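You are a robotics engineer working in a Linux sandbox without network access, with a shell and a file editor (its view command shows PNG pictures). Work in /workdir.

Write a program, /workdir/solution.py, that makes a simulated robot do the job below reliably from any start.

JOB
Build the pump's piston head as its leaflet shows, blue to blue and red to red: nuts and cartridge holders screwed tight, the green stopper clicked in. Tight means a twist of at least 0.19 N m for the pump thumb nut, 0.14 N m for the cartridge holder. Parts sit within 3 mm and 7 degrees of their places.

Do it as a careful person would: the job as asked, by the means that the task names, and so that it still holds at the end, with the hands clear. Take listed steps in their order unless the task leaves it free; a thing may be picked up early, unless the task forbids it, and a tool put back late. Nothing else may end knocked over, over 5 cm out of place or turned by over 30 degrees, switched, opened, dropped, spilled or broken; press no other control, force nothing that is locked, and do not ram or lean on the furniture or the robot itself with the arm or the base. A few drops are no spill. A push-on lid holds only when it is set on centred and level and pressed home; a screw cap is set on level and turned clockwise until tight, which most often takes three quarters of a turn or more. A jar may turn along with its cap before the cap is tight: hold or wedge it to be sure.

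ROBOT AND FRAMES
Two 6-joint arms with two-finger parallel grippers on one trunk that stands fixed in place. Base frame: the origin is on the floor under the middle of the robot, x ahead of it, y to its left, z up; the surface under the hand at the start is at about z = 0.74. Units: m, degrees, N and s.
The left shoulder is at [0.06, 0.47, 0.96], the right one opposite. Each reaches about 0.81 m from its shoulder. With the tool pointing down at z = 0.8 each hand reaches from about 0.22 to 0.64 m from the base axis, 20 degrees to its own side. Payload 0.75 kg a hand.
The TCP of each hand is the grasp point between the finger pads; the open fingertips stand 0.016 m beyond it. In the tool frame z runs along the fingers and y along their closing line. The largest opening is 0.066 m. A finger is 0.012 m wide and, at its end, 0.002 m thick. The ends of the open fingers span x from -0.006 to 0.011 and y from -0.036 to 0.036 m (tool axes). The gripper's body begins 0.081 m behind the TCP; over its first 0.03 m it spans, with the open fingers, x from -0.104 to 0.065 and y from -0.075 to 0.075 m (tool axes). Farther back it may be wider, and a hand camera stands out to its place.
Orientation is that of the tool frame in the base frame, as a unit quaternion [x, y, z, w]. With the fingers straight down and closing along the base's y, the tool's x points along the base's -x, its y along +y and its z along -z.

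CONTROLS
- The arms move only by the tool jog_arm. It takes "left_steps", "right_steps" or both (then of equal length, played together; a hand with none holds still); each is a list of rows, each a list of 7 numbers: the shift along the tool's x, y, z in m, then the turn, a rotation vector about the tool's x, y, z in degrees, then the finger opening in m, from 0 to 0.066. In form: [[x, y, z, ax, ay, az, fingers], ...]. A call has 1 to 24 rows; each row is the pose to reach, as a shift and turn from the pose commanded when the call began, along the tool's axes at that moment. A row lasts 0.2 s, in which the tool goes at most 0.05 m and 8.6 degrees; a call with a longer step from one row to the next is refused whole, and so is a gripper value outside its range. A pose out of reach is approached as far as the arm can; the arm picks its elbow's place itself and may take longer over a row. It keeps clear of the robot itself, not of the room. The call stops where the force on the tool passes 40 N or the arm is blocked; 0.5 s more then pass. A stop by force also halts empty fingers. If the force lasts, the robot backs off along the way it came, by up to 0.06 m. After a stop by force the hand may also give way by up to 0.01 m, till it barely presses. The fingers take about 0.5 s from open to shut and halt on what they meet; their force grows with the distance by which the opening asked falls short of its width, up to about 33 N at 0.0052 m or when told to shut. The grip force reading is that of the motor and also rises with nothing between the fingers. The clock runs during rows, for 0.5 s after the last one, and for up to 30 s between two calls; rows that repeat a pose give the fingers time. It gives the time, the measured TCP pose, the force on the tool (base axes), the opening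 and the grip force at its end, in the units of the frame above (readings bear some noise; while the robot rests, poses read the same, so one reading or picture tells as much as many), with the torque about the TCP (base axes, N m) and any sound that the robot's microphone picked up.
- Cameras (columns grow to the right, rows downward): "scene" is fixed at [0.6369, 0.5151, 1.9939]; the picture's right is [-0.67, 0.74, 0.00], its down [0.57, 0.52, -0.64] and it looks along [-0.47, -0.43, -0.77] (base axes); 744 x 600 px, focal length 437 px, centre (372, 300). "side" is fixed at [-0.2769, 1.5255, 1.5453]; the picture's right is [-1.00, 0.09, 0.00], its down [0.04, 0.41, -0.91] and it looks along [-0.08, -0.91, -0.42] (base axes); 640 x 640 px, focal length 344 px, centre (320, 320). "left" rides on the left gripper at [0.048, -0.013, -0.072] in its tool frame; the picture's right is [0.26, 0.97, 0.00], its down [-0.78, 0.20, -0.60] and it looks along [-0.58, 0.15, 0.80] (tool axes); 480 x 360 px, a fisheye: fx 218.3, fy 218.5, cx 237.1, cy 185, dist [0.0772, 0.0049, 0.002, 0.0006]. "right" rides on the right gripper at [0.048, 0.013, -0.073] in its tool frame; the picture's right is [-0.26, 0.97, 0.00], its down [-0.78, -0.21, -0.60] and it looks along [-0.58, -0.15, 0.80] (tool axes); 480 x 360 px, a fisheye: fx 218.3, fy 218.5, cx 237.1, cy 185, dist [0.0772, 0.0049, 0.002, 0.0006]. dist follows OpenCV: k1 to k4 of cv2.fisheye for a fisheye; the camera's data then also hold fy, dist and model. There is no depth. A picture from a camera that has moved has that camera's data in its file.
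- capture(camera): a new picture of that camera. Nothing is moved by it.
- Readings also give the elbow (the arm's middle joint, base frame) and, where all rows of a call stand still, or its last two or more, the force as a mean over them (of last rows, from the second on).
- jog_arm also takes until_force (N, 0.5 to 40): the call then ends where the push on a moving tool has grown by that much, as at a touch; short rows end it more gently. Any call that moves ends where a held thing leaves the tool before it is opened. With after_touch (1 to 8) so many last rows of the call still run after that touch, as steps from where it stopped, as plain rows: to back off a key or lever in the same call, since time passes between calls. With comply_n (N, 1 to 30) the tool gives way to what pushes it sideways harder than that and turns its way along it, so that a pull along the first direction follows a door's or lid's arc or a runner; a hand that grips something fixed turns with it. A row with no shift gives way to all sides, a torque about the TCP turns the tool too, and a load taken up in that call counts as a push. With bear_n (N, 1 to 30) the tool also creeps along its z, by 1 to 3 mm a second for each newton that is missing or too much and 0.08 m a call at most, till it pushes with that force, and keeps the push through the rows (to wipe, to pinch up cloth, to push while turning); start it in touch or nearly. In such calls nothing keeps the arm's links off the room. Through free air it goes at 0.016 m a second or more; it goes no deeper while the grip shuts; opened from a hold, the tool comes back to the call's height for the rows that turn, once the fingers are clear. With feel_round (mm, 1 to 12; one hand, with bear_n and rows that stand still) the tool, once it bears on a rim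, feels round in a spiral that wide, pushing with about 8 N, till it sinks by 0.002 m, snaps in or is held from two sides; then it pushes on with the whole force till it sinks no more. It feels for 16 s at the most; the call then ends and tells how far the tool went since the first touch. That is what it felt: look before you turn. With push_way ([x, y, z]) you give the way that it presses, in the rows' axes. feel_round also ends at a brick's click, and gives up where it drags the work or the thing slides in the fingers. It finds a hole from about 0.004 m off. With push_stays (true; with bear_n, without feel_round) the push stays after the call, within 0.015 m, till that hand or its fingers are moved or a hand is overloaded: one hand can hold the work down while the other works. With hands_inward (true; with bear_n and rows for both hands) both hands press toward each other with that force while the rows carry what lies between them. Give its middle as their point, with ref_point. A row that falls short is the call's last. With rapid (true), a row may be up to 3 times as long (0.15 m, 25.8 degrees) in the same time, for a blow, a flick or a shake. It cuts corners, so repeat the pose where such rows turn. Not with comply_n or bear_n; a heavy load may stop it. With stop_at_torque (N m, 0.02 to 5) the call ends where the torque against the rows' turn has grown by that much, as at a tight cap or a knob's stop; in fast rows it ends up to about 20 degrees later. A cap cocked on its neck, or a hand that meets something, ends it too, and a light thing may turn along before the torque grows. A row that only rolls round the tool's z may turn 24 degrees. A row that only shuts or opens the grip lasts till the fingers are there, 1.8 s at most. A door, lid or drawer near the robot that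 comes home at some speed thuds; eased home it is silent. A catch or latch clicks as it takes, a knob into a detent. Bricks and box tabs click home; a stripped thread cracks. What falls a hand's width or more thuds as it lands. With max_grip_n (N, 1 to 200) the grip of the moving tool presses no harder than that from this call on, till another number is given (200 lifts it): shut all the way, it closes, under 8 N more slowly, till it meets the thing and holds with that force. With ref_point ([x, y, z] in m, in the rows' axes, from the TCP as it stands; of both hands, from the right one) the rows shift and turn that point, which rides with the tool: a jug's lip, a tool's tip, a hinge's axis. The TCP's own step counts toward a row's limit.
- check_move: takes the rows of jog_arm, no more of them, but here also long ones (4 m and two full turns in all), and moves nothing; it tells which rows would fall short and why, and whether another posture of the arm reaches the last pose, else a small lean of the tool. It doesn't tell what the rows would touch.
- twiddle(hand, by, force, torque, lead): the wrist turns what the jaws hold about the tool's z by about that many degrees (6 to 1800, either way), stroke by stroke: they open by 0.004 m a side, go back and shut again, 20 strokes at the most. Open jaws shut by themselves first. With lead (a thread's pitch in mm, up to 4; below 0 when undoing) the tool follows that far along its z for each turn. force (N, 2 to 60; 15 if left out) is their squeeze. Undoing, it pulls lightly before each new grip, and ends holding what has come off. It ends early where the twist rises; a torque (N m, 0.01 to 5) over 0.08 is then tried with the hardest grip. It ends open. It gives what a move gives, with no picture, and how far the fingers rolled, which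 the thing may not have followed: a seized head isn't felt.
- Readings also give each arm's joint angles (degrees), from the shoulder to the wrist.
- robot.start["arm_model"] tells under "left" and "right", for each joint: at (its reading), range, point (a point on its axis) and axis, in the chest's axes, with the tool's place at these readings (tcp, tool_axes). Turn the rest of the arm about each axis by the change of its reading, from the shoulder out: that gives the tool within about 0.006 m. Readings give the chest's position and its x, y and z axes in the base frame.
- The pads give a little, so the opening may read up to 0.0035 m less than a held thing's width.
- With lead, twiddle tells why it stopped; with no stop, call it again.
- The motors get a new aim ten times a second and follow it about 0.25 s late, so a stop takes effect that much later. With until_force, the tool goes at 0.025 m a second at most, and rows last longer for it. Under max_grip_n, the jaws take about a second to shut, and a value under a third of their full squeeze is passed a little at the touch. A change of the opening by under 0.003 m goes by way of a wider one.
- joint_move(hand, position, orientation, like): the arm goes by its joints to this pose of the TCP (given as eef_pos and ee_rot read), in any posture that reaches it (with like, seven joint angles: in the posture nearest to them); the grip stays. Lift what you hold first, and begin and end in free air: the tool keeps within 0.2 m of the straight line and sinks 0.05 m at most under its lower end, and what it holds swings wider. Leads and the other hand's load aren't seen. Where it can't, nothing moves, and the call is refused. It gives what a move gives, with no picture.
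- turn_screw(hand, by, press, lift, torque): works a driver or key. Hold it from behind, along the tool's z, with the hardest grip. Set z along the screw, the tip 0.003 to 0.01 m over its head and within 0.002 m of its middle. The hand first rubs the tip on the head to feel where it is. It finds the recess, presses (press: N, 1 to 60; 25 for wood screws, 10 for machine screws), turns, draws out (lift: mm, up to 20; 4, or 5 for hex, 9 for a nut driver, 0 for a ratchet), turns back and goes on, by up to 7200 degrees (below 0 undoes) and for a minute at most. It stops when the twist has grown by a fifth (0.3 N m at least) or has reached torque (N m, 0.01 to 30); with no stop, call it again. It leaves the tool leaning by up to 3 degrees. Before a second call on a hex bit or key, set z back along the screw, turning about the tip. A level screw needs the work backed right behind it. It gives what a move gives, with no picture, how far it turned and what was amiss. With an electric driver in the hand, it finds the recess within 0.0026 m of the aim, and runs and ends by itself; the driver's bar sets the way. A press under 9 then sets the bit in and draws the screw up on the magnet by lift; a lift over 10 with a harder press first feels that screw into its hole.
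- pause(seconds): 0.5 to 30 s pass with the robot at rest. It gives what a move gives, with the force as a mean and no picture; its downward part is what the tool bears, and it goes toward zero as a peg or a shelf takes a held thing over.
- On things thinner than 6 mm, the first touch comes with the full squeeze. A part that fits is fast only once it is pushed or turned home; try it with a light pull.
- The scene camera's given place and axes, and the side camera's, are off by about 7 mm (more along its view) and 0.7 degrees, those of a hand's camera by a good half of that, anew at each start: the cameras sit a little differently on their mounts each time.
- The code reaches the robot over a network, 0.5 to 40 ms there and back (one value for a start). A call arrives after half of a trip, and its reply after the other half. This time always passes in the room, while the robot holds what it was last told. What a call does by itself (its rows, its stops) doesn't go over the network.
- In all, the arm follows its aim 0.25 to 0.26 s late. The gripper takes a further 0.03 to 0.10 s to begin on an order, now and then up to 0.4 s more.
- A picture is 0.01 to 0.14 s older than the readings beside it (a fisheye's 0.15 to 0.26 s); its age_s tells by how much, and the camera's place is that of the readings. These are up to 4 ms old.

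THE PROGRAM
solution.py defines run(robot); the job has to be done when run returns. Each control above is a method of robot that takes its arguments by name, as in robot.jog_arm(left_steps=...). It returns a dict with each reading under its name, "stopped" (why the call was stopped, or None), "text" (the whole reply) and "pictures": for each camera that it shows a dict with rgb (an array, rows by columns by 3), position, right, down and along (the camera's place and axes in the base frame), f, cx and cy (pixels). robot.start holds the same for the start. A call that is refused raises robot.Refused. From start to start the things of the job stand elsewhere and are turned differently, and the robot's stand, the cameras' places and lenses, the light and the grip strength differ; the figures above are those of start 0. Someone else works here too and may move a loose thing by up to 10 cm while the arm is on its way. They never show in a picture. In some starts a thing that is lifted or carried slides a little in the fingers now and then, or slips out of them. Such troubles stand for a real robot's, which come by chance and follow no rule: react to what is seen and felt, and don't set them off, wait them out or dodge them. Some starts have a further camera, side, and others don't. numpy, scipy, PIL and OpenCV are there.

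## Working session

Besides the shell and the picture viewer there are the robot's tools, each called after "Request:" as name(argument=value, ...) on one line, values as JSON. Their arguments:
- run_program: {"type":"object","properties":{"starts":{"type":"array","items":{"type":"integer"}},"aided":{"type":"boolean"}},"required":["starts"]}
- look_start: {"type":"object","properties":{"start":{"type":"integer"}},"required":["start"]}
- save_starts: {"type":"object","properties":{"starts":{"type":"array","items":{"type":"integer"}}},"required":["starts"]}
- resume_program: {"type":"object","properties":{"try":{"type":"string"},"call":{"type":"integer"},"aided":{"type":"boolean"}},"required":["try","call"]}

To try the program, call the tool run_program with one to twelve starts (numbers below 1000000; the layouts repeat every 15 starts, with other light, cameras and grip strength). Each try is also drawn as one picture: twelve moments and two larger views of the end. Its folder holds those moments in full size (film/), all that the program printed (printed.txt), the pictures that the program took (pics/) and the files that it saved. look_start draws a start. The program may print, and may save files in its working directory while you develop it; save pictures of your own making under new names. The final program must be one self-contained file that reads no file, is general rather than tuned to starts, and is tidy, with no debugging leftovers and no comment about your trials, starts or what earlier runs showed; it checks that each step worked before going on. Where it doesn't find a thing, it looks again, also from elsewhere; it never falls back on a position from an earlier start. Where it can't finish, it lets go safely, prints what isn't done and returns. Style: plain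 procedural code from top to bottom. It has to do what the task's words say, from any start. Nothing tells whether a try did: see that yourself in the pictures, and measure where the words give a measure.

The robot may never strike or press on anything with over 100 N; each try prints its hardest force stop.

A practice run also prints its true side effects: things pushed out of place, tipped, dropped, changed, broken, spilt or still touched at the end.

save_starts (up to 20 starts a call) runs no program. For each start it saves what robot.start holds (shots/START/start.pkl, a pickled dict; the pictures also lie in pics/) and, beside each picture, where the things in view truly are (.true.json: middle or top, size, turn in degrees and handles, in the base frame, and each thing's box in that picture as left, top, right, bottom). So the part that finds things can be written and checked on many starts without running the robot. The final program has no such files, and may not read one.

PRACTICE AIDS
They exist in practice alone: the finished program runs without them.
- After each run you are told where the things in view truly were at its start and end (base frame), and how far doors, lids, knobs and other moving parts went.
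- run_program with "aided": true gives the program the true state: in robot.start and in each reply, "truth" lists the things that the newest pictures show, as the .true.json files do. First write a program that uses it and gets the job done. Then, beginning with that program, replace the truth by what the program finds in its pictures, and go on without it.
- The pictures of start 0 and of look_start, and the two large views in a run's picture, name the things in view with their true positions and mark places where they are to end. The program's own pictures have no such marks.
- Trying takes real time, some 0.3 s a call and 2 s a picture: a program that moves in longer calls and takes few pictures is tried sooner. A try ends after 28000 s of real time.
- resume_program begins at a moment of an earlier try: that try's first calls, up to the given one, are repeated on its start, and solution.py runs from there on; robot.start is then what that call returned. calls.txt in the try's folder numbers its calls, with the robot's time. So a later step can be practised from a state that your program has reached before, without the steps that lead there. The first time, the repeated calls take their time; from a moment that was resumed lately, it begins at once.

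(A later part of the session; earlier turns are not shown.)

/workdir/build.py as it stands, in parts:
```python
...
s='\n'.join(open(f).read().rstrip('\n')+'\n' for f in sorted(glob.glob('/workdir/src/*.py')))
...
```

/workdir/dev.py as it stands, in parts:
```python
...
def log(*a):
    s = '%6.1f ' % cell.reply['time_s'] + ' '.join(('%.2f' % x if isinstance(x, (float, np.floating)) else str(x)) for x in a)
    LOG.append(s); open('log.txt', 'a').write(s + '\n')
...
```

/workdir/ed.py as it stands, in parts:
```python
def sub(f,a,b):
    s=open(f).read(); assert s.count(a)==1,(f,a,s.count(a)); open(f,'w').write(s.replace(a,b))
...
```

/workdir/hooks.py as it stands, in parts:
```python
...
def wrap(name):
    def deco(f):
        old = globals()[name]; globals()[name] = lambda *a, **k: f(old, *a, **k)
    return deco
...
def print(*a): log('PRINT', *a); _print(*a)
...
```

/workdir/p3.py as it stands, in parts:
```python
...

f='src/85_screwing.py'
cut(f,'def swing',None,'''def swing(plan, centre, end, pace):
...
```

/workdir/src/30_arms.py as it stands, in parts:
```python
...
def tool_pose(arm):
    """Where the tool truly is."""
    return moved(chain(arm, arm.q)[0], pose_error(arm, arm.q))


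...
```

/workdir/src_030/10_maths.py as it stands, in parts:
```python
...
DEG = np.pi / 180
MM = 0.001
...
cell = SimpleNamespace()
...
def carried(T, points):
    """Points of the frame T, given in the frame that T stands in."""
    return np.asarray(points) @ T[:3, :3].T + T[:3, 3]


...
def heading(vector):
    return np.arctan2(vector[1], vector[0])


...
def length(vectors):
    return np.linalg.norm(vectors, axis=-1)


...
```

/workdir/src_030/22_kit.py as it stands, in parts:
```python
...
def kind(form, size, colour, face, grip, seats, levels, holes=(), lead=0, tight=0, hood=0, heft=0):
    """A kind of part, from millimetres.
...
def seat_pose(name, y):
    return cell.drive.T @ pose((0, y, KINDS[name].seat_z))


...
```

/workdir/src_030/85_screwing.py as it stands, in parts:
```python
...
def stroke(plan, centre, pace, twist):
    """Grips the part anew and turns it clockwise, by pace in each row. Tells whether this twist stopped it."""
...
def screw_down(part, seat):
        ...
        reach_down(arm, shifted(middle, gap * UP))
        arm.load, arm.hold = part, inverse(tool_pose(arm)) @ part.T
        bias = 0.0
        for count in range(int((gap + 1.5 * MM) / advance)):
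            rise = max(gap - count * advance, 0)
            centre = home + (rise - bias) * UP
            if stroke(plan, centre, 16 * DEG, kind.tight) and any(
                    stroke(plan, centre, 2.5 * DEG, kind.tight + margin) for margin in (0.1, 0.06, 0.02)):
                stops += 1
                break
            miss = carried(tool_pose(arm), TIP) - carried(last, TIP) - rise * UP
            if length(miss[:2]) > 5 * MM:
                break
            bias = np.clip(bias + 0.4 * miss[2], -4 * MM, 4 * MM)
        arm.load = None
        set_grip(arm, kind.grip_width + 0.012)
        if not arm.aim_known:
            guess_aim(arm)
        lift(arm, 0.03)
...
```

```bash
cd /workdir && cat src/90_job.py && cat gauge2.py && cat hooks.py dev.py r.py
```

```text
# ---------------------------------------------------------------- the job

def wake(robot):
    """Sets up what is known before anything has been seen."""
    cell.drive = SimpleNamespace(name="drive block", T=np.eye(4), shape=DRIVE, fitted=True)
    cell.robot, cell.parts, cell.sounds = robot, [cell.drive], []
    cell.arms = {hand: SimpleNamespace(hand=hand, shoulder=np.array([0.06, 0.47 * SIDE[hand], 0.96]), fixes=[],
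                                       lags=np.zeros((2, 6)), mount=drawn_mount(hand), asked=WIDEST, load=None,
                                       parked=False) for hand in HANDS}
    cell.tray, cell.table = SimpleNamespace(T=np.eye(4), shape=TRAY), SimpleNamespace(T=np.eye(4), shape=TABLE)
    for kind in KINDS.values():
        kind.table = grip_table(kind)
    take_readings(robot.start)
    for arm in cell.arms.values():
        weigh_fixes(arm)


def put_aside(arm):
    """Puts the held part down on the nearest free place that the arm can get it to."""
    part = arm.load
    part.T = tool_pose(arm) @ arm.hold
    lift(arm, 0.02 + over_drive(arm) * (part.kind.entry + part.kind.hood))
    for place in sorted(resting_places(part), key=lambda T: length((T - part.T)[:3, 3])):
        if np.isfinite(heading_costs(arm, place, 0.02)[1].min()):
            put_down(arm, place)
            return
    raise Trouble(f"there is no place for the {part.name}")


def on_studs(arm):
    """Tells whether a held block has gone down over the studs, where it would jam if it were pulled back."""
    kind = arm.load.kind
    return kind.long and over_drive(arm) and held_height(arm, cell.drive.T) < kind.seat_z + kind.entry - 8 * MM


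def free_hands():
    """Puts down whatever a hand still holds and takes both hands clear."""
    for arm in sorted(cell.arms.values(), key=lambda each: bool(each.load)):
        if arm.load and gripping(arm) and not (arm.load.fitted or on_studs(arm)):
            put_aside(arm)
        elif not arm.parked:
            arm.load = None
            set_grip(arm, arm.opening + 0.01)
            lift(arm)
        park(arm)


def bring(name, seat, part):
    """Sets this part, or else a loose one of its kind, on its guide, by way of resting places if need be. Gives it."""
    seats = [seat, seat @ pose(axes=rot_z(np.pi))] if name == "wash housing" else [seat]
    targets = [shifted(T, KINDS[name].release * UP) for T in seats]
    for _ in range(6):
        if part and part.fitted and not perched(part, seat):
            return part
        choice = [part] if part else [loose for loose in cell.parts if loose.name == name and not loose.fitted]
        if not choice:
            raise Trouble(f"no loose {name} is to be seen")
        plan = min((plan_carry(each, targets) for each in choice), key=lambda each: each.cost)
        part = plan.part
        take(plan)
        part.fitted = False
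        lift(plan.arm)
        if plan.direct:
            set_in(plan.arm, plan.target)
        else:
            put_down(plan.arm, plan.target)
    raise Trouble(f"the {name} does not get to its place")


def fit(name, y):
    """Fits one part at this y on the drive block. After any trouble it goes on from what a new survey shows."""
    part, trouble, cell.tried = None, None, []
    for _ in range(8):
        try:
            if trouble:
                print(f"Looking again, as {trouble}.")
                free_hands()
                if part:
                    part.fitted = False
                part = survey(name, y)
            seat = seat_pose(name, y)
            part = bring(name, seat, part)
            if part.kind.lead:
                screw_down(part, seat)
            else:
                push_home(part, seat)
            part.T = seat
            return
        except (Trouble, cell.robot.Refused) as error:
            trouble = error
    raise Trouble(trouble)


def run(robot):
    steps = [(name, y) for name, kind in KINDS.items() for y in kind.seats]
    wake(robot)
    try:
        meet_tray()
        survey()
        while steps:
            fit(*steps[0])
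            steps.pop(0)
        print("The piston head is built.")
    except (Trouble, robot.Refused) as trouble:
        print(f"Gave up, as {trouble}. Not done: {', '.join(name for name, _ in steps)}.")
    for _ in range(3):
        try:
            free_hands()
            break
        except (Trouble, robot.Refused) as trouble:
            print(f"The hands are not clear yet, as {trouble}.")
def true_yaw(part):
    th = cell.reply['truth']; th = th['things'] if isinstance(th, dict) and 'things' in th else th
    c = carried(seat_pose(*cell.step), (0, 0, part.kind.height / 2))
    return [t['yaw'] for t in th if part.name in t['name'] and length(np.array(t['centre']) - c) < 0.02][0]
_stroke_g = stroke
def stroke(plan, centre, pace, twist):
    if pace < 5 * DEG: return True
    arm = plan.arm; part = arm.load; y0 = y = true_yaw(part); total = 0; log('GAUGE engaged', y0)
    home = carried(seat_pose(*cell.step), part.kind.grip_height * UP); gap = (centre - home)[2]
    full = 2160 if part.name == 'thumb nut' else 1080
    def track():
        nonlocal y, total
        n = true_yaw(part); total += (y - n + 20) % 360 - 20; y = n
    at = lambda: home + max(gap - total / 360 * part.kind.lead, 0) * UP
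    while total < full - 45:
        regrip(plan, at()); f = swing(plan, at(), max(plan.azimuths[-1], plan.azimuths[0] - (full - 30 - total) * DEG), 16 * DEG)[:23]
        before = total
        try: send(arm, f + f[-1:], rapid=True, stop_at_torque=0.1)
        except Trouble: track(); log('GAUGE early stop', total); break
        track()
    for k in range(2):
        regrip(plan, at()); out = []
        for a in np.arange(3, min(100, (plan.azimuths[0] - plan.azimuths[-1]) / DEG), 3 + 2 * k):
            send(arm, leading_aims(arm, motor_angles(arm, grip_pose(plan.azimuths[0] - (a - 3) * DEG, plan.lean, at())), [motor_angles(arm, grip_pose(plan.azimuths[0] - a * DEG, plan.lean, at()))])); track()
            T = tool_pose(arm); F = np.array(cell.reply[arm.hand + '_contact_force']); tq = np.array(cell.reply[arm.hand + '_ft_torque'])
            out.append('%.0f:%.0f:%.0f/%.0f' % (wrapped(plan.azimuths[0] - heading(T[:3, 1]) + np.pi / 2) / DEG, total - full, 100 * (tq[2] + np.cross(T[:3, 3] - home, F)[2]), -100 * tq @ T[:3, 2]))
        log('GAUGE', *out)
    return True
# dev-only hooks
def wrap(name):
    def deco(f):
        old = globals()[name]; globals()[name] = lambda *a, **k: f(old, *a, **k)
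    return deco
LAST = SimpleNamespace(view=None, fits=[])
def keep(tag, part):
    v = LAST.view; snap(v, tag + '_' + part.name.split()[-1])
    with open('views.pkl', 'ab') as f:
        pickle.dump(dict(tag=tag, nv=NV[0], n=v.n, hand=v.arm.hand, C=v.C, q=v.q, opening=v.arm.opening, mount=v.arm.mount, name=part.name, T=part.T, prior=LAST.prior, tray=cell.tray.T, spread=v.spread, C0=v.C0, spread0=v.spread0,
                         parts=[(p.name, p.T, p.fitted) for p in without(cell.parts, part)]), f)
    return 'v%d cam %.2f/%d' % (NV[0], v.match, v.support) + ' fits ' + ' '.join('%.2f/%.2f' % (f.match, f.quality) for f in LAST.fits)
@wrap('locate')
def _(old, v):
    v.C0, v.spread0 = v.C, v.spread; old(v)
    if not v.located: log('   unlocated', v.match, v.support)
@wrap('look')
def _(old, arm):
    v = LAST.view = old(arm); v.n = cell.robot.n; LAST.fits = []; return v
@wrap('fit_part')
def _(old, views, name, prior, *a):
    f = old(views, name, prior, *a)
    if not LAST.fits: LAST.prior = prior
    LAST.fits.append(f); return f
@wrap('take_stock')
def _(old, views):
    m = old(views); log('STOCK missing', [k for k in KINDS if missing(k)], '; '.join('%s %.2f %s' % (p.name, p.score, ptray(p.T).round().astype(int)) for p in cell.parts if not p.fitted))
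    pickle.dump(dict(tray=cell.tray.T, leaflet=cell.leaflet.T, views=[(v.n, v.arm.hand, v.C, v.q, v.arm.mount) for v in views], parts=[(p.name, p.T, p.fitted) for p in cell.parts]), open('stock_%d.pkl' % cell.robot.n, 'wb')); return m
@wrap('see_part')
def _(old, arm, part, *a):
    T = part.T
    try: return old(arm, part, *a)
    finally: log('  see', keep('see', part), 'moved', mmdeg(step_between(T, part.T)))
@wrap('see_hold')
def _(old, arm):
    s = old(arm); log('  hold', keep('hold', arm.load), 'moved', mmdeg(s), 'camjump', mmdeg(step_between(LAST.view.C0 @ inverse(arm.mount) @ arm.hold, arm.load.T))[:3], 'at', ptray(arm.load.T)); return s
@wrap('see_seated')
def _(old, arm, part, seat):
    try: return old(arm, part, seat)
    finally: log('  SEATED', part.name, keep('seat', part), mmdeg(step_between(seat, part.T)))
def st(arm, tag, frame=None, goal=None):
    r = cell.reply; T = tool_pose(arm); tq = np.array(r[arm.hand + '_ft_torque'])
    F = T @ (frame if frame is not None else arm.hold if arm.load else pose(TIP))
    log('   ' + tag, ptray(F) if goal is None else mmdeg(step_between(goal, F)), 'F', np.array(r[arm.hand + '_contact_force']), 'w %.1f' % (arm.opening / MM))
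@wrap('steer')
def _(old, arm, frame, goal, press=0.):
    old(arm, frame, goal, press); st(arm, 'press' if press else 'steer', frame, None if press else goal)
    if press > 5.5 * MM and arm.load.name == 'stopper': snap(hand_view(arm, cell.robot.capture(camera=arm.hand)['pictures'][arm.hand]), 'touch', [])
@wrap('sink')
def _(old, arm, depth, *a):
    old(arm, depth, *a); st(arm, 'sink %.0f' % (depth / MM))
@wrap('glide')
def _(old, arm, goal, *a, **k):
    old(arm, goal, *a, **k); st(arm, 'glide', pose(TIP), goal @ pose(TIP))
@wrap('take')
def _(old, plan):
    G = plan.part.T @ plan.grip
    log('TAKE', plan.part.name, plan.arm.hand, 'cost', plan.cost, 'direct', plan.direct, 'from', ptray(plan.part.T), 'lean %.0f' % (np.arctan2(-plan.grip[2, 0], -plan.grip[2, 2]) / DEG), 'cant %.0f' % (plan.grip[2, 1] / DEG), 'q', (posture(plan.arm, G) / DEG).round(), 'to', ptray(plan.target)[:2].round())
    try: old(plan)
    finally: st(plan.arm, 'gripped %.0f N' % cell.reply[plan.arm.hand + '_grasp_force'], pose(TIP), plan.part.T @ plan.grip @ pose(TIP))
@wrap('work_in')
def _(old, arm, entry, depth):
    n = cell.robot.n; r = old(arm, entry, depth); log('  WORKED', arm.load.name, 'calls', cell.robot.n - n, 'reached', r / MM, 'of', depth / MM, 'q', (arm.q / DEG).round()); return r
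@wrap('plan_strokes')
def _(old, part, seat):
    p = old(part, seat); log('STROKES', p.arm.hand, p.lean / DEG, p.azimuths[[0, -1]] / DEG, 'lags', p.arm.lags[:, 1:3].ravel() / DEG); return p
@wrap('stroke')
def _(old, plan, centre, pace, twist):
    r = old(plan, centre, pace, twist); arm = plan.arm; T = tool_pose(arm); F = np.array(cell.reply[arm.hand + '_contact_force']); tz = cell.reply[arm.hand + '_ft_torque'][2]
    log('   stroke', 'slow' if pace < 5 * DEG else 'quick', twist, r, 'tw', tz + np.cross(T[:3, 3] - centre, F)[2], 'off', (carried(T, TIP) - centre) / MM, 'turned %.0f' % (wrapped(plan.azimuths[0] - heading(T[:3, 1]) + np.pi / 2) / DEG), 'F', F, 'w %.1f' % (arm.opening / MM)); return r
@wrap('regrip')
def _(old, plan, centre):
    old(plan, centre); log('    regrip', (carried(tool_pose(plan.arm), TIP) - centre) / MM, np.array(cell.reply[plan.arm.hand + '_contact_force']), 'dq', (plan.arm.q - motor_angles(plan.arm, grip_pose(plan.azimuths[0], plan.lean, centre))) / DEG, 'q-aim', (plan.arm.q - plan.arm.aim) / DEG, 'way', plan.arm.way)
@wrap('refit_drive')
def _(old, views): old(views); log('DRIVE', intray(cell.drive.T))
@wrap('guess_aim')
def _(old, arm): old(arm); st(arm, 'guess', pose(TIP))
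@wrap('fit_seated')
def _(old, views, *a):
    f = old(views, *a)
    if len(views) != 1: log('  GUIDE', f.name, len(views), f.match, f.quality, ptray(f.T))
    return f
@wrap('fit')
def _(old, name, y):
    cell.step = (name, y); save_state(); log('FIT', name, y); return old(name, y)
@wrap('wake')
def _(old, robot): old(Spy(robot))
_print = print
def print(*a): log('PRINT', *a); _print(*a)
RESUME = None
@wrap('run')
def _(old, robot):
    global wake, meet_tray, survey, fit
    t0 = time.time()
    try:
        if RESUME:
            load_state(robot, *RESUME); s0, f0, step = survey, fit, cell.step; order = [(n, y) for n, k in KINDS.items() for y in k.seats]
            wake = lambda r: None; meet_tray = lambda: None; survey = lambda *a: s0(*a) if a else None
            fit = lambda n, y: f0(n, y) if order.index(step) <= order.index((n, y)) < order.index(step) + STEPS else None
        old(robot)
    except Exception: log(traceback.format_exc()); _print('CRASH', traceback.format_exc()[-300:])
    log('END real', time.time() - t0, 'cpu', time.process_time())
STEPS = 99
import pickle, time, json, traceback
np.set_printoptions(precision=2, suppress=True, linewidth=200)
LOG = []
def log(*a):
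    s = '%6.1f ' % cell.reply['time_s'] + ' '.join(('%.2f' % x if isinstance(x, (float, np.floating)) else str(x)) for x in a)
    LOG.append(s); open('log.txt', 'a').write(s + '\n')
def mmdeg(s): return np.r_[s[:3] / MM, s[3:] / DEG]
def intray(T): return mmdeg(step_between(np.eye(4), inverse(cell.tray.T) @ T))
def ptray(T): return np.r_[within(cell.tray.T, T[:3, 3]) / MM, T[:2, 2] / DEG]
NV = [0]
def snap(v, name, bodies=None):
    im = cv2.resize(v.image.astype('u1')[..., ::-1].copy(), None, fx=2, fy=2, interpolation=cv2.INTER_CUBIC)
    bodies = [cell.tray] + cell.parts if bodies is None else bodies
    if bodies:
        for q in project(v, visible_edges(v, bodies, [], 2)[0]): im[int(round(q[1] * 2 + .5)), int(round(q[0] * 2 + .5))] = (255, 0, 255)
    NV[0] += 1
    cv2.imwrite('v%03d_%s.jpg' % (NV[0], name.replace(' ', '_')), im[::-1, ::-1], [cv2.IMWRITE_JPEG_QUALITY, 93])
def err(arm): return mmdeg(pose_error(arm, arm.q))
import re as _re
class Spy:
    def __init__(s, robot, n=0): s.r = robot; s.n = n; s.start = robot.start; s.Refused = robot.Refused; s.seen = set()
    def __getattr__(s, name):
        def f(**k):
            s.n += 1; r = getattr(s.r, name)(**k)
            for line in r['text'].split('\n'):
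                key = _re.sub(r'[-\d.]+', '#', line)
                if name != 'capture' and not _re.match(r'(left_|right_|time_s|chest|left joints|right joints)', line) and (key not in s.seen or _re.search('short|sound|heard|stop|click|thud|slid|left the', line)):
                    s.seen.add(key); log('   TEXT', s.n, name, line[:400])
            return r
        return f
def save_state():
    d = dict(vars(cell)); d.pop('robot'); d.pop('reply'); pickle.dump(d, open('state_%d.pkl' % cell.robot.n, 'wb')); log('STATE', cell.robot.n)
def load_state(robot, run, n):
    vars(cell).update(pickle.load(open(f'/workdir/runs/{run}/state_{n}.pkl', 'rb'))); cell.robot = Spy(robot, n); take_readings(robot.start)
    for k in KINDS.values(): k.table = grip_table(k)
    if not hasattr(cell, 'drive'): cell.drive = SimpleNamespace(name='drive block', T=cell.tray.T, shape=DRIVE, fitted=True); cell.parts.append(cell.drive)
    for p in without(cell.parts, cell.drive): p.kind = KINDS[p.name]; p.shape = p.kind.shape
    for a in cell.arms.values(): weigh_fixes(a)
    cell.tray.shape = TRAY; cell.table.shape = TABLE
RESUME=('030_start174',306); STEPS=5
```

```bash
cd /workdir && cat src/30_arms.py
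```

```text
# ---------------------------------------------------------------- the arms

UPPER_ARM, FOREARM, HAND = np.array([0.05955, 0, 0.3]), 0.3, 0.1997
JOINT_SIGNS = {"left": np.array([-1, 1, 1, -1, 1, -1]), "right": np.ones(6)}
JOINT_LOW = np.array([-85, -45, 35, -110, 14, -168]) * DEG
JOINT_HIGH = np.array([85, 68, 150, 110, 122, 168]) * DEG
# Per joint, how far it moves the fingertips for each radian, roughly.
LEVERS = np.array([0.6, 0.6, 0.4, 0.2, 0.2, 0.06])
WIDEST = 0.066


def chain(arm, q):
    """The tool's pose at these joint angles, with the joints' axes and origins."""
    waist = rot_z(q[0])
    elbow = arm.shoulder + waist @ rot_y(q[1]) @ UPPER_ARM
    forearm = waist @ rot_y(q[1] + q[2] - np.pi / 2) @ rot_x(q[3])
    wrist = elbow + FOREARM * forearm[:, 0]
    hand = forearm @ rot_y(q[4])
    axes = np.array([UP, waist[:, 1], waist[:, 1], forearm[:, 0], forearm[:, 1], hand[:, 0]])
    origins = np.array([arm.shoulder, arm.shoulder, elbow, wrist, wrist, wrist])
    return pose(wrist + HAND * hand[:, 0], hand @ rot_x(q[5]) @ rot_y(np.pi / 2)), axes, origins


def jacobian(arm, q):
    T, axes, origins = chain(arm, q)
    return np.vstack([np.cross(axes, T[:3, 3] - origins).T, axes.T])


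def posture(arm, T):
    """Joint angles, elbow up, for one tool pose or an array of them."""
    wrist = T[..., :3, 3] - HAND * T[..., :3, 2] - arm.shoulder
    upper, kink = length(UPPER_ARM), np.arctan2(UPPER_ARM[0], UPPER_ARM[2])
    bend = np.arccos(np.clip((length(wrist) ** 2 - upper ** 2 - FOREARM ** 2) / (2 * upper * FOREARM), -1, 1))
    waist = np.arctan2(wrist[..., 1], wrist[..., 0])
    shoulder = (np.arctan2(length(wrist[..., :2]), wrist[..., 2]) - kink
                - np.arctan2(FOREARM * np.sin(bend), upper + FOREARM * np.cos(bend)))
    angles = np.stack([waist, shoulder + bend + kink - np.pi / 2], -1)
    forearm = Rotation.from_euler("ZY", angles.reshape(-1, 2)).as_matrix().reshape(T[..., :3, :3].shape)
    rest = np.swapaxes(forearm, -1, -2) @ T[..., :3, :3] @ rot_y(-np.pi / 2)
    return np.stack([waist, shoulder, bend + kink, np.arctan2(rest[..., 1, 0], -rest[..., 2, 0]),
                     np.arccos(np.clip(rest[..., 0, 0], -1, 1)), np.arctan2(rest[..., 0, 1], rest[..., 0, 2])], -1)


def leeway(q):
    """How far a posture stays from the nearest joint limit; negative where it is out of reach."""
    return np.minimum(q - JOINT_LOW, JOINT_HIGH - q).min(-1)


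def take_readings(reply):
    """Stores a reply's readings. The joint angles are refined by the tool's pose, which reads finer."""
    cell.reply = reply
    cell.sounds += [line for line in reply["text"].splitlines() if line.startswith("heard")]
    for hand, arm in cell.arms.items():
        q = np.delete(reply[hand + "_joint angles"], 2) * JOINT_SIGNS[hand] * DEG
        read = pose(reply[hand + "_eef_pos"], Rotation.from_quat(reply[hand + "_ee_rot"]).as_matrix())
        slope = jacobian(arm, q)
        weighted = slope.T @ np.linalg.inv(spread(0.05, 0.1))
        arm.q = q + np.linalg.solve(weighted @ slope + np.eye(6) / (0.03 * DEG) ** 2,
                                    weighted @ step_between(chain(arm, q)[0], read))
        arm.opening = reply[hand + "_grip_width"]


def error_terms(arm, q):
    """The ways in which the true tool pose departs from the read one, each scaled by its likely size."""
    T = chain(arm, q)[0]
    tray_turn = 3 * DEG * np.r_[np.cross(UP, T[:3, 3] - cell.tray.T[:3, 3]), UP]
    return np.c_[jacobian(arm, q) * (0.5, 0.25, 0.25, 2.7, 2.2, 3) * DEG, np.sqrt(spread((12, 12, 1.5), 0.15)), tray_turn,
                 np.kron(np.eye(2), rot_z(q[0])) @ np.sqrt(spread((2, 2, 0), 0.1)),
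                 np.kron(np.eye(2), T[:3, :3]) @ np.sqrt(spread(0.8, 0.25))]


def local_errors(postures, others):
    """The covariance of those errors that only similar postures share."""
    return np.kron(np.exp(-length(postures[:, None] - others) / (60 * DEG)), spread(1.0, 0.3))


def weigh_fixes(arm):
    """Prepares an arm's camera fixes for pose_error; to be called whenever they change."""
    arm.postures = np.reshape([fix.q for fix in arm.fixes], (-1, 6))
    arm.terms = np.vstack([error_terms(arm, q) for q in [arm.q, *arm.postures]])[6:]
    arm.precision = np.linalg.inv(arm.terms @ arm.terms.T + local_errors(arm.postures, arm.postures)
                                  + block_diag(np.zeros((0, 0)), *[fix.spread for fix in arm.fixes]))
    arm.weights = arm.precision @ np.ravel([fix.error for fix in arm.fixes])


def shared_errors(arm, q):
    """The covariance of the error at a posture with those at the arm's fixes."""
    return error_terms(arm, q) @ arm.terms.T + local_errors(q[None], arm.postures)


def pose_error(arm, q):
    """The step from the read to the true tool pose, as the camera's fixes tell."""
    return shared_errors(arm, q) @ arm.weights


def pose_doubt(arm):
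    """The covariance of the true tool pose."""
    terms, shared = error_terms(arm, arm.q), shared_errors(arm, arm.q)
    return terms @ terms.T + local_errors(arm.q[None], arm.q[None]) - shared @ arm.precision @ shared.T


def tool_pose(arm):
    """Where the tool truly is."""
    return moved(chain(arm, arm.q)[0], pose_error(arm, arm.q))


def motor_angles(arm, T):
    """The joint readings at which the tool truly stands at T."""
    q = posture(arm, T)
    for _ in range(3):
        q = posture(arm, moved(T, -pose_error(arm, q)))
    return q


def outreach(q):
    """How far the elbow and the wrist stand out from the shoulder, seen from above."""
    elbow = UPPER_ARM[0] * np.cos(q[..., 1]) + UPPER_ARM[2] * np.sin(q[..., 1])
    return elbow, elbow + FOREARM * np.sin(q[..., 1] + q[..., 2])


def holds_block(arm):
    return bool(arm.load and arm.load.kind.long)


def joint_lag(arm, q, way):
    """How far each joint rests from its aim after moving this way (-1 to 1), by sag and friction."""
    load = np.dot(outreach(q), (7.6, 12.5)) + 0.2
    heft = arm.load.kind.heft if arm.load and not arm.load.fitted else 0
    sag = np.array([0, 0.19 * load, 0.36, 0, 0.1, 0]) * DEG * (1 + heft)
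    friction = np.array([0.19, 0.54 + 0.09 * load, 0.46, 0.22, 0.27, 0.25]) * DEG
    return sag - way * friction + (1 - way) / 2 * arm.lags[0] + (1 + way) / 2 * arm.lags[1]


def send(arm, aims, openings=None, **options):
    """Sends joint aims as rows, dividing the steps that are too long for one row.

    With a block at arm's length the shoulder is near its limit, and rises only if it is led slowly.
    """
    rows, last = [], arm.aim
    stride = 3 if options.get("rapid") else 1
    for aim, opening in zip(aims, np.broadcast_to(arm.asked if openings is None else openings, len(aims))):
        step = step_between(chain(arm, last)[0], chain(arm, aim)[0])
        count = 1 + int(max(length(step[:3]) / 0.047, length(step[3:]) / (8.2 * DEG)) / stride)
        if holds_block(arm):
            count += int(max(last[1] - aim[1], 0) / np.interp(outreach(last)[1], (0.5, 0.57), (2.5 * DEG, 0.2 * DEG)))
        rows += [(last + (aim - last) * (i + 1) / count, float(np.clip(opening, 0, WIDEST))) for i in range(count)]
        last = aim
    for first in range(0, len(rows), 24):
        start, steps = inverse(chain(arm, arm.aim)[0]), []
        for arm.aim, arm.asked in rows[first:first + 24]:
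            T = start @ chain(arm, arm.aim)[0]
            steps.append([*T[:3, 3].tolist(), *(turn_vector(T[:3, :3]) / DEG).tolist(), arm.asked])
        take_readings(cell.robot.jog_arm(**{arm.hand + "_steps": steps}, **options))
        if cell.reply["stopped"]:
            guess_aim(arm)
            raise Trouble(f"a move was {cell.reply['stopped']}")
        if arm.aim_known and length((arm.q - arm.aim - joint_lag(arm, arm.q, arm.way)) * LEVERS) > 0.04:
            arm.aim_known = False
            restate(arm, np.clip(arm.q, JOINT_LOW, JOINT_HIGH))
            raise Trouble(f"the {arm.hand} arm does not follow")


def guess_aim(arm):
    """After a stop the robot's aim is taken from where the arm rests, until it is restated."""
    arm.way, arm.aim_known = np.zeros(6), False
    arm.aim = arm.q - joint_lag(arm, arm.q, arm.way)


def leading_aims(arm, start, postures):
    """Aims that lead the joints from start through these postures, ahead of their friction."""
    aims = []
    for last, q in zip([start, *postures], postures):
        arm.way = np.clip(arm.way + (q - last) * LEVERS / (0.4 * MM), -1, 1)
        aims.append(q - joint_lag(arm, q, arm.way))
    return aims


def follow(arm, postures, free=True):
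    """Takes the arm through these postures. Where a move in free air ends tells more of the joints' lags."""
    run = (postures[-1] - [arm.q, *postures][-2]) * LEVERS
    aims = leading_aims(arm, arm.q, postures)
    send(arm, aims + aims[-1:])
    if free and arm.aim_known:
        miss = np.clip(arm.q - postures[-1], -0.4 * DEG, 0.4 * DEG) * (np.abs(run) > 0.8 * MM)
        arm.lags += 0.25 * miss * np.array([arm.way < 0, arm.way > 0])


def glide(arm, goal, pace):
    """Moves the tool straight to a true pose, by pace in each row and slower at the end."""
    start = chain(arm, arm.q)[0]
    step = step_between(start, chain(arm, motor_angles(arm, goal))[0])
    count = 2 + int(max(length(step[:3]) / pace, length(step[3:]) / (6 * DEG)))
    shares = 1 - (1 - np.arange(1, count + 1) / count) ** 1.4
    follow(arm, [posture(arm, moved(start, share * step)) for share in shares])


def steer(arm, frame, goal, press=0.0):
    """One fine step that takes a frame riding on the tool to the place and heading of goal.

    Waist and elbow stay held by their friction, the shoulder only lowers, by press more than needed,
    and the wrist, whose joints stick least, does the rest.
    """
    read, axes, origins = chain(arm, arm.q)
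    slope = np.vstack([np.cross(axes, (read @ frame)[:3, 3] - origins).T, axes.T])[[0, 1, 5, 2]]
    miss, turn = step_between(tool_pose(arm) @ frame, goal)[[0, 1, 5, 2]], np.zeros(6)
    turn[1] = max(np.linalg.solve(slope[:, [1, 3, 4, 5]], miss)[0], 0)
    turn[3:] = np.clip(np.linalg.solve(slope[:3, 3:], (miss - slope @ turn)[:3]), -4 * DEG, 4 * DEG)
    arm.way = np.r_[0, 1, 0, np.clip(turn[3:] / (0.12 * DEG), -0.7, 0.7)]
    aim = arm.q + turn - joint_lag(arm, arm.q, arm.way)
    aim[1] -= press / slope[3, 1]
    stuck = (arm.aim + 0.6 * turn - aim) * turn > 0
    aim[3:] = np.where(stuck, arm.aim + 0.6 * turn, aim)[3:]
    send(arm, [0.25 * arm.aim + 0.75 * aim, aim])


def settle(arm, frame, goal, tolerance):
    """Steers a frame over goal, for as long as it is off and has not sunk too low."""
    for _ in range(3):
        miss = (tool_pose(arm) @ frame - goal)[:3, 3]
        if (length(miss[:2]) < tolerance and miss[2] < 2.5 * MM) or miss[2] < -0.5 * MM:
            break
        steer(arm, frame, goal)


def sink(arm, depth, pace=0.005):
    """Lowers the aim straight down by depth from where the tool stands, pressing where it is held up."""
    start = chain(arm, arm.q)[0]
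    follow(arm, [posture(arm, shifted(start, -down * UP))
                 for down in np.linspace(0, depth, 2 + int(abs(depth) / pace))[1:]], free=False)


def relax(arm):
    """Takes all push out of the joints."""
    arm.way = np.zeros(6)
    send(arm, [arm.q - joint_lag(arm, arm.q, arm.way)])


def set_grip(arm, opening):
    send(arm, [arm.aim] * 3, opening)


def restate(arm, q):
    """Moves by the joints to a posture in free air, after which the robot's aim is known exactly."""
    aim = q - joint_lag(arm, q, np.zeros(6))
    T = chain(arm, aim)[0]
    take_readings(cell.robot.joint_move(hand=arm.hand, position=T[:3, 3].tolist(),
                                        orientation=Rotation.from_matrix(T[:3, :3]).as_quat().tolist()))
    arm.aim, arm.way, arm.aim_known = aim, np.zeros(6), True
```

```bash
cd /workdir && grep -n "def plan_strokes" -A45 src/60_planning.py; grep -h "stroke slow" runs/030_start17*/log.txt | head -70; ls runs | tail -25
```

```text
241:def plan_strokes(part, seat):
242-    """The arm, lean and range of azimuths with which a part is best turned on its seat."""
243-    centre = carried(seat, part.kind.grip_height * UP)
244-    leans, azimuths = np.arange(0, 56, 5) * DEG, np.arange(-170, 171, 10) * DEG
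245-    tools = np.array([[grip_pose(azimuth, lean, centre) for azimuth in azimuths] for lean in leans])
246-    plans = []
247-    for arm in cell.arms.values():
248-        table = stance_costs(arm, tools, part.kind.grip_width + 0.013, 0.018, part)
249-        for (lean, costs), limit in itertools.product(zip(leans, table), (3, 5, 12)):
250-            ends = np.flatnonzero(np.diff(np.r_[False, costs < limit, False])).reshape(-1, 2)
251-            plans += [SimpleNamespace(arm=arm, lean=lean, azimuths=azimuths[first:last][::-1],
252-                                      merit=min(azimuths[last - 1] - azimuths[first], np.pi) - lean - limit / 5)
253-                      for first, last in ends if last > first + 3]
254-    if not plans:
255-        raise Trouble(f"no hand can turn the {part.name}")
256-    return max(plans, key=lambda plan: plan.merit)
 635.6    stroke slow 0.29 True tw -0.32 off [ 1.56 -0.11 -1.74] turned 3 F [-10.3  13.8  -4.2] w 23.3
 904.2    stroke slow 0.29 True tw -0.33 off [ 0.56 -0.03 -2.4 ] turned 32 F [-4.9 -1.  -4.1] w 22.9
1139.0    stroke slow 0.24 True tw -0.41 off [ 0.52  0.08 -2.03] turned 11 F [-4.5  8.8 -4.8] w 24.8
1298.6    stroke slow 0.24 True tw -0.36 off [-0.29  0.01 -3.74] turned 18 F [-7.1 -3.8 -5. ] w 24.8
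 866.8    stroke slow 0.29 True tw -0.28 off [ 0.53  0.72 -1.26] turned 21 F [-5.   0.5 -4.9] w 23.2
1075.8    stroke slow 0.29 True tw -0.26 off [-0.15 -0.21 -3.63] turned 27 F [-4.6 -0.9 -2.1] w 23.5
1280.3    stroke slow 0.24 True tw -0.22 off [-0.29 -0.27 -3.63] turned 24 F [-8.1 -2.6 -1.8] w 25.4
1428.0    stroke slow 0.24 True tw -0.35 off [-0.61 -0.38 -2.62] turned 7 F [-13.4  -6.   -3.3] w 25.1
 526.8    stroke slow 0.29 True tw -0.20 off [ 1.62 -0.2  -2.51] turned 23 F [-4.4  7.  -3.7] w 23.4
 745.5    stroke slow 0.29 True tw -0.29 off [-0.27 -0.79 -4.48] turned 25 F [-7.4 -2.9 -5.1] w 23.2
 951.1    stroke slow 0.24 True tw -0.25 off [ 0.94 -0.87 -3.45] turned 29 F [-2.4  5.1 -4.2] w 24.9
1097.8    stroke slow 0.24 True tw -0.35 off [-0.05 -1.55 -5.66] turned 18 F [-7.1 -3.4 -5.5] w 25.0
 554.1    stroke slow 0.29 True tw -0.12 off [-0.45  0.07 -3.04] turned 32 F [-4.1  6.1 -4.4] w 23.2
 699.6    stroke slow 0.29 False tw 0.28 off [-1.07  2.29 -2.9 ] turned 52 F [-1.1 -0.4  4.1] w 24.8
 708.5    stroke slow 0.25 True tw 0.01 off [ 1.14 -0.82 -3.75] turned 41 F [-5.  -4.6 -0.5] w 23.6
 912.0    stroke slow 0.24 False tw 0.31 off [ 1.2   1.69 -2.43] turned 54 F [11.1  7.7 -0.8] w 24.8
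 916.5    stroke slow 0.20 True tw -0.33 off [-0.49  2.88 -2.04] turned 0 F [-16.3  -8.8  -4.4] w 24.8
1042.5    stroke slow 0.24 True tw -0.13 off [ 0.22 -1.16 -3.61] turned 42 F [-1.8 -1.4  0.1] w 24.8
 604.0    stroke slow 0.29 True tw -0.19 off [ 1.67  0.85 -0.88] turned -1 F [-8.4 12.  -5.3] w 23.5
 824.8    stroke slow 0.29 True tw -0.37 off [ 0.08 -0.   -2.4 ] turned 41 F [-7.3 -3.7 -5.3] w 23.1
1033.6    stroke slow 0.24 True tw -0.17 off [-0.76  0.02 -4.14] turned 11 F [-4.4  8.2 -3.9] w 25.0
1170.8    stroke slow 0.24 True tw -0.31 off [-0.74  1.69 -2.44] turned 4 F [-1.2  1.5 -5.6] w 25.0
 659.4    stroke slow 0.29 True tw -0.30 off [ 3.09 -0.09 -2.04] turned 4 F [-6.6 11.1 -4.7] w 23.4
 851.0    stroke slow 0.29 True tw -0.20 off [ 0.33  1.19 -2.39] turned 29 F [-7.3 -3.6 -5.7] w 23.4
1072.3    stroke slow 0.24 False tw 0.16 off [ 0.52  0.47 -3.72] turned 55 F [-9.8 -9.5  1.6] w 25.1
1082.6    stroke slow 0.20 True tw -0.20 off [ 0.85  0.71 -2.95] turned 37 F [-1.3 -0.9 -3.5] w 25.1
1218.0    stroke slow 0.24 True tw -0.25 off [-0.01 -1.37 -3.96] turned 12 F [-10.   -5.   -4.2] w 25.1
 556.6    stroke slow 0.29 True tw -0.31 off [ 0.37 -0.36 -2.8 ] turned 23 F [-8.1  8.7 -4.4] w 23.0
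 865.5    stroke slow 0.29 True tw -0.32 off [-0.01  1.83 -1.12] turned 27 F [-6.  -2.  -3.5] w 23.0
1089.3    stroke slow 0.24 False tw 0.28 off [ 0.06 -0.68 -3.59] turned 54 F [ 11.7 -10.7  -2.9] w 25.0
1093.7    stroke slow 0.20 True tw -0.40 off [ 0.37 -0.24 -4.67] turned 1 F [-11.6  14.1  -3. ] w 25.4
1272.5    stroke slow 0.24 True tw -0.15 off [ 1.66 -1.46 -4.15] turned 10 F [ 4.7 -5.3  2.1] w 25.0
028_start163
028_start164
029_start164
030_start166
030_start167
030_start168
030_start169
030_start170
030_start171
030_start173
030_start174
030_start176
030_start177
030_start178
030_start179
031_start168
031_start176
031_start180
031_start182
031_start184
031_start189
031_start193
031_start194
032_start85
033_start174
```

```bash
cd /workdir && grep -h "GAUGE\|FIT\|PRINT\|STROKES\|END" runs/033_start174/log.txt | cut -c1-700; grep -h "STATE\|FIT\|STROKES" runs/030_start174/log.txt | tail -22; for r in runs/030_*; do echo $r $(grep -h "gripped" $r/log.txt | tail -2 | head -1| awk '{print $3}') $(grep -h STROKES $r/log.txt | awk '{print $3,$4}'); done
```

```text
 559.3 FIT thumb nut -0.06
 582.9 STROKES right 0.00 [ 170. -120.] lags [ 0.12  0.21 -0.    0.05]
 605.9 GAUGE engaged 154.00
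 727.7 GAUGE 3:-35:11/7 6:-32:11/5 9:-29:9/3 12:-26:8/2 15:-23:8/4 18:-20:12/5 21:-17:10/3 24:-14:13/5 27:-11:11/3 30:-8:9/4 33:-5:6/4 36:-2:9/7 39:1:5/3 42:4:10/3 45:7:8/4 48:10:4/2 51:13:5/3 54:16:6/5 57:19:11/8 60:22:13/10 62:24:12/10 66:27:12/12 68:30:16/13 71:33:20/17 74:36:20/17 77:39:22/20 80:41:24/22 83:44:29/27 86:47:28/25 89:49:32/29 92:52:35/35 95:54:39/35 97:57:40/37
 746.2 PRINT Looking again, as a move was stopped in row 1 (right hand): the force on the tool passed its limit at 40 N (the readings are from after the stop); the commanded pose is now the measured one.
 793.2 STROKES right 0.00 [ 170. -120.] lags [ 0.22  0.31 -0.21 -0.09]
 819.4 GAUGE engaged 92.00
 824.1 GAUGE early stop 1.00
 853.2 GAUGE 2:-2160:-6/2 5:-2160:26/7 7:-2160:15/4 10:-2160:36/19 13:-2159:28/26 16:-2159:22/30 19:-2159:19/28 22:-2159:23/31 25:-2159:21/28 27:-2159:37/23 31:-2159:-7/-5 34:-2159:25/11 37:-2159:8/9 40:-2159:-26/11 43:-2159:27/17 45:-2159:32/26 48:-2159:-1/16 51:-2159:36/30 54:-2159:13/26 57:-2159:40/31 60:-2159:36/34 62:-2159:6/33 66:-2159:42/33 69:-2159:40/35 71:-2159:42/36 74:-2159:18/44 77:-2159:10/40 80:-2159:5/41 83:-2158:14/41 86:-2158:7/45 89:-2158:2/45 92:-2158:5/45 95:-2157:2/41
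 873.4 GAUGE 2:-2157:9/8 7:-2157:8/2 12:-2157:21/14 15:-2157:48/41 20:-2155:49/40 26:-2155:37/34 30:-2155:34/29 36:-2155:30/26 42:-2155:16/2 46:-2155:19/15 51:-2155:17/22 55:-2155:39/39 61:-2155:36/26 66:-2155:-13/9 71:-2155:4/22 75:-2155:19/39 80:-2155:34/37 85:-2155:36/40 90:-2155:30/34 95:-2155:8/37
 878.9 PRINT Looking again, as the thumb nut does not get tight.
 925.0 STROKES right 0.00 [ 170. -120.] lags [ 0.16  0.18 -0.14 -0.12]
 949.1 PRINT Looking again, as the thumb nut does not get tight.
 995.6 STROKES right 0.00 [ 170. -120.] lags [-0.03  0.11 -0.16 -0.04]
1019.4 PRINT Looking again, as the thumb nut does not get tight.
1066.0 STROKES right 0.00 [ 170. -120.] lags [ 0.1   0.11 -0.14 -0.22]
1090.2 PRINT Looking again, as the thumb nut does not get tight.
1137.3 STROKES right 0.00 [ 170. -120.] lags [ 0.19 -0.21  0.05 -0.24]
1161.7 PRINT Looking again, as the thumb nut does not get tight.
1209.1 STROKES right 0.00 [ 170. -120.] lags [ 0.06 -0.05  0.04 -0.13]
1233.2 PRINT Looking again, as the thumb nut does not get tight.
1280.5 STROKES right 0.00 [ 170. -120.] lags [ 0.13 -0.08 -0.02 -0.21]
1304.2 PRINT Gave up, as the thumb nut does not get tight. Not done: thumb nut, inlet cartridge, outlet cartridge, cartridge holder, cartridge holder, stopper.
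1310.2 END real 1029.24 cpu 41.34
 266.9 STATE 195
 266.9 FIT piston seal -0.03
 288.2 STATE 212
 288.2 FIT pump head 0.00
 316.2 STATE 233
 316.2 FIT thumb nut 0.06
 337.6 STROKES left 35.00 [  10. -100.] lags [-0.01 -0.16 -0.09 -0.02]
 559.3 STATE 306
 559.3 FIT thumb nut -0.06
 582.7 STROKES right 0.00 [ 170. -120.] lags [ 0.12  0.3  -0.05  0.06]
 715.4 STATE 363
 715.4 FIT inlet cartridge 0.03
 736.6 STATE 380
 736.6 FIT outlet cartridge -0.03
 757.9 STATE 399
 757.9 FIT cartridge holder 0.03
 778.1 STROKES right 45.00 [110. -20.] lags [ 0.12  0.36 -0.11  0.11]
 924.1 STATE 453
 924.1 FIT cartridge holder -0.03
 946.7 STROKES right 25.00 [110. -30.] lags [ 0.12  0.32 -0.03 -0.02]
1047.6 STATE 505
1047.6 FIT stopper 0.00
runs/030_start166 26 left 30.00 right 25.00 left 35.00 right 35.00
runs/030_start167 33 left 25.00 left 50.00 left 30.00 left 30.00
runs/030_start168 21
runs/030_start169 33 left 25.00 right 25.00 left 35.00 right 35.00
runs/030_start170 33 left 40.00 right 45.00 left 50.00 right 45.00
runs/030_start171 23 right 50.00 right 30.00 right 45.00 right 30.00
runs/030_start173 25 left 25.00 right 30.00 left 45.00 right 35.00
runs/030_start174 25 left 35.00 right 0.00 right 45.00 right 25.00
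runs/030_start176 22
runs/030_start177 33 left 30.00 right 30.00 left 30.00 right 30.00
runs/030_start178 25 left 40.00 right 25.00 right 45.00 right 30.00
runs/030_start179 27 left 30.00 right 50.00 left 35.00 left 30.00
```

```bash
cd /workdir && cp -r src src_033 && python3 - <<'E'
from ed import *
sub('src/85_screwing.py', """                stops += 1
                break
""", """                for _ in range(3):
                    stroke(plan, centre, 2.5 * DEG, 1.5)
                stops += 1
                break
""")
E
cat > track.py <<'E'
TOT = {}
def true_of(part):
    th = cell.reply['truth']; th = th['things'] if isinstance(th, dict) and 'things' in th else th
    c = carried(seat_pose(*cell.step), (0, 0, part.kind.height / 2))
    return [t for t in th if part.name in t['name'] and length(np.array(t['centre']) - c) < 0.02][0]
@wrap('stroke')
def _(old, plan, centre, pace, twist):
    part = plan.arm.load
    def track():
        try: t = true_of(part)
        except Exception: return None
        y, total = TOT.get(cell.step, (t['yaw'], 0)); total += (y - t['yaw'] + 40) % 360 - 40; TOT[cell.step] = (t['yaw'], total); return total
    track()
    r = old(plan, centre, pace, twist); T = tool_pose(plan.arm)
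    log('TRACK', part.name.split()[-1], '%.0f' % (cell.step[1] / MM), 'slow' if pace < 5 * DEG else 'quick', twist, r, track(), '%.0f' % ((plan.azimuths[0] - heading(T[:3, 1]) + np.pi / 2 + 0.5) % (2 * np.pi) / DEG - 0.5 / DEG), '%.0f' % cell.reply[plan.arm.hand + '_grasp_force'], '%.0f' % (plan.lean / DEG), '%.0f' % length(np.array(cell.reply[plan.arm.hand + '_contact_force'])))
    return r
E
cat > tr.py <<'E'
import sys, glob, collections
for d in sorted(glob.glob('runs/%s_*' % sys.argv[1])):
    G = collections.OrderedDict()
    for l in open(d + '/log.txt'):
        w = l.split()
        if len(w) > 1 and w[1] == 'TRACK': G.setdefault((w[2], w[3]), []).append(w[4:])
        if 'crack' in l: print(l)
    for k, v in G.items():
        full = 2160 if k[0] == 'nut' else 1080
        i = next((i for i, s in enumerate(v) if s[2] == 'True' or (s[3] != 'None' and float(s[3]) > full - 10)), len(v) - 1)
        print(d[-3:], k[0][:3], v[-1][5] + 'N', 'L' + v[-1][6], ' '.join('%s%s%s(%s)' % ('q' if s[0] == 'quick' else 'F' if float(s[1]) > 0.4 else 's', '!' if s[2] == 'True' else '', 'None' if s[3] == 'None' else '%+.0f' % (float(s[3]) - full), s[4]) for s in v[i:]))
E
python3 build.py dev.py hooks.py track.py
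```

```text
1968 lines
```

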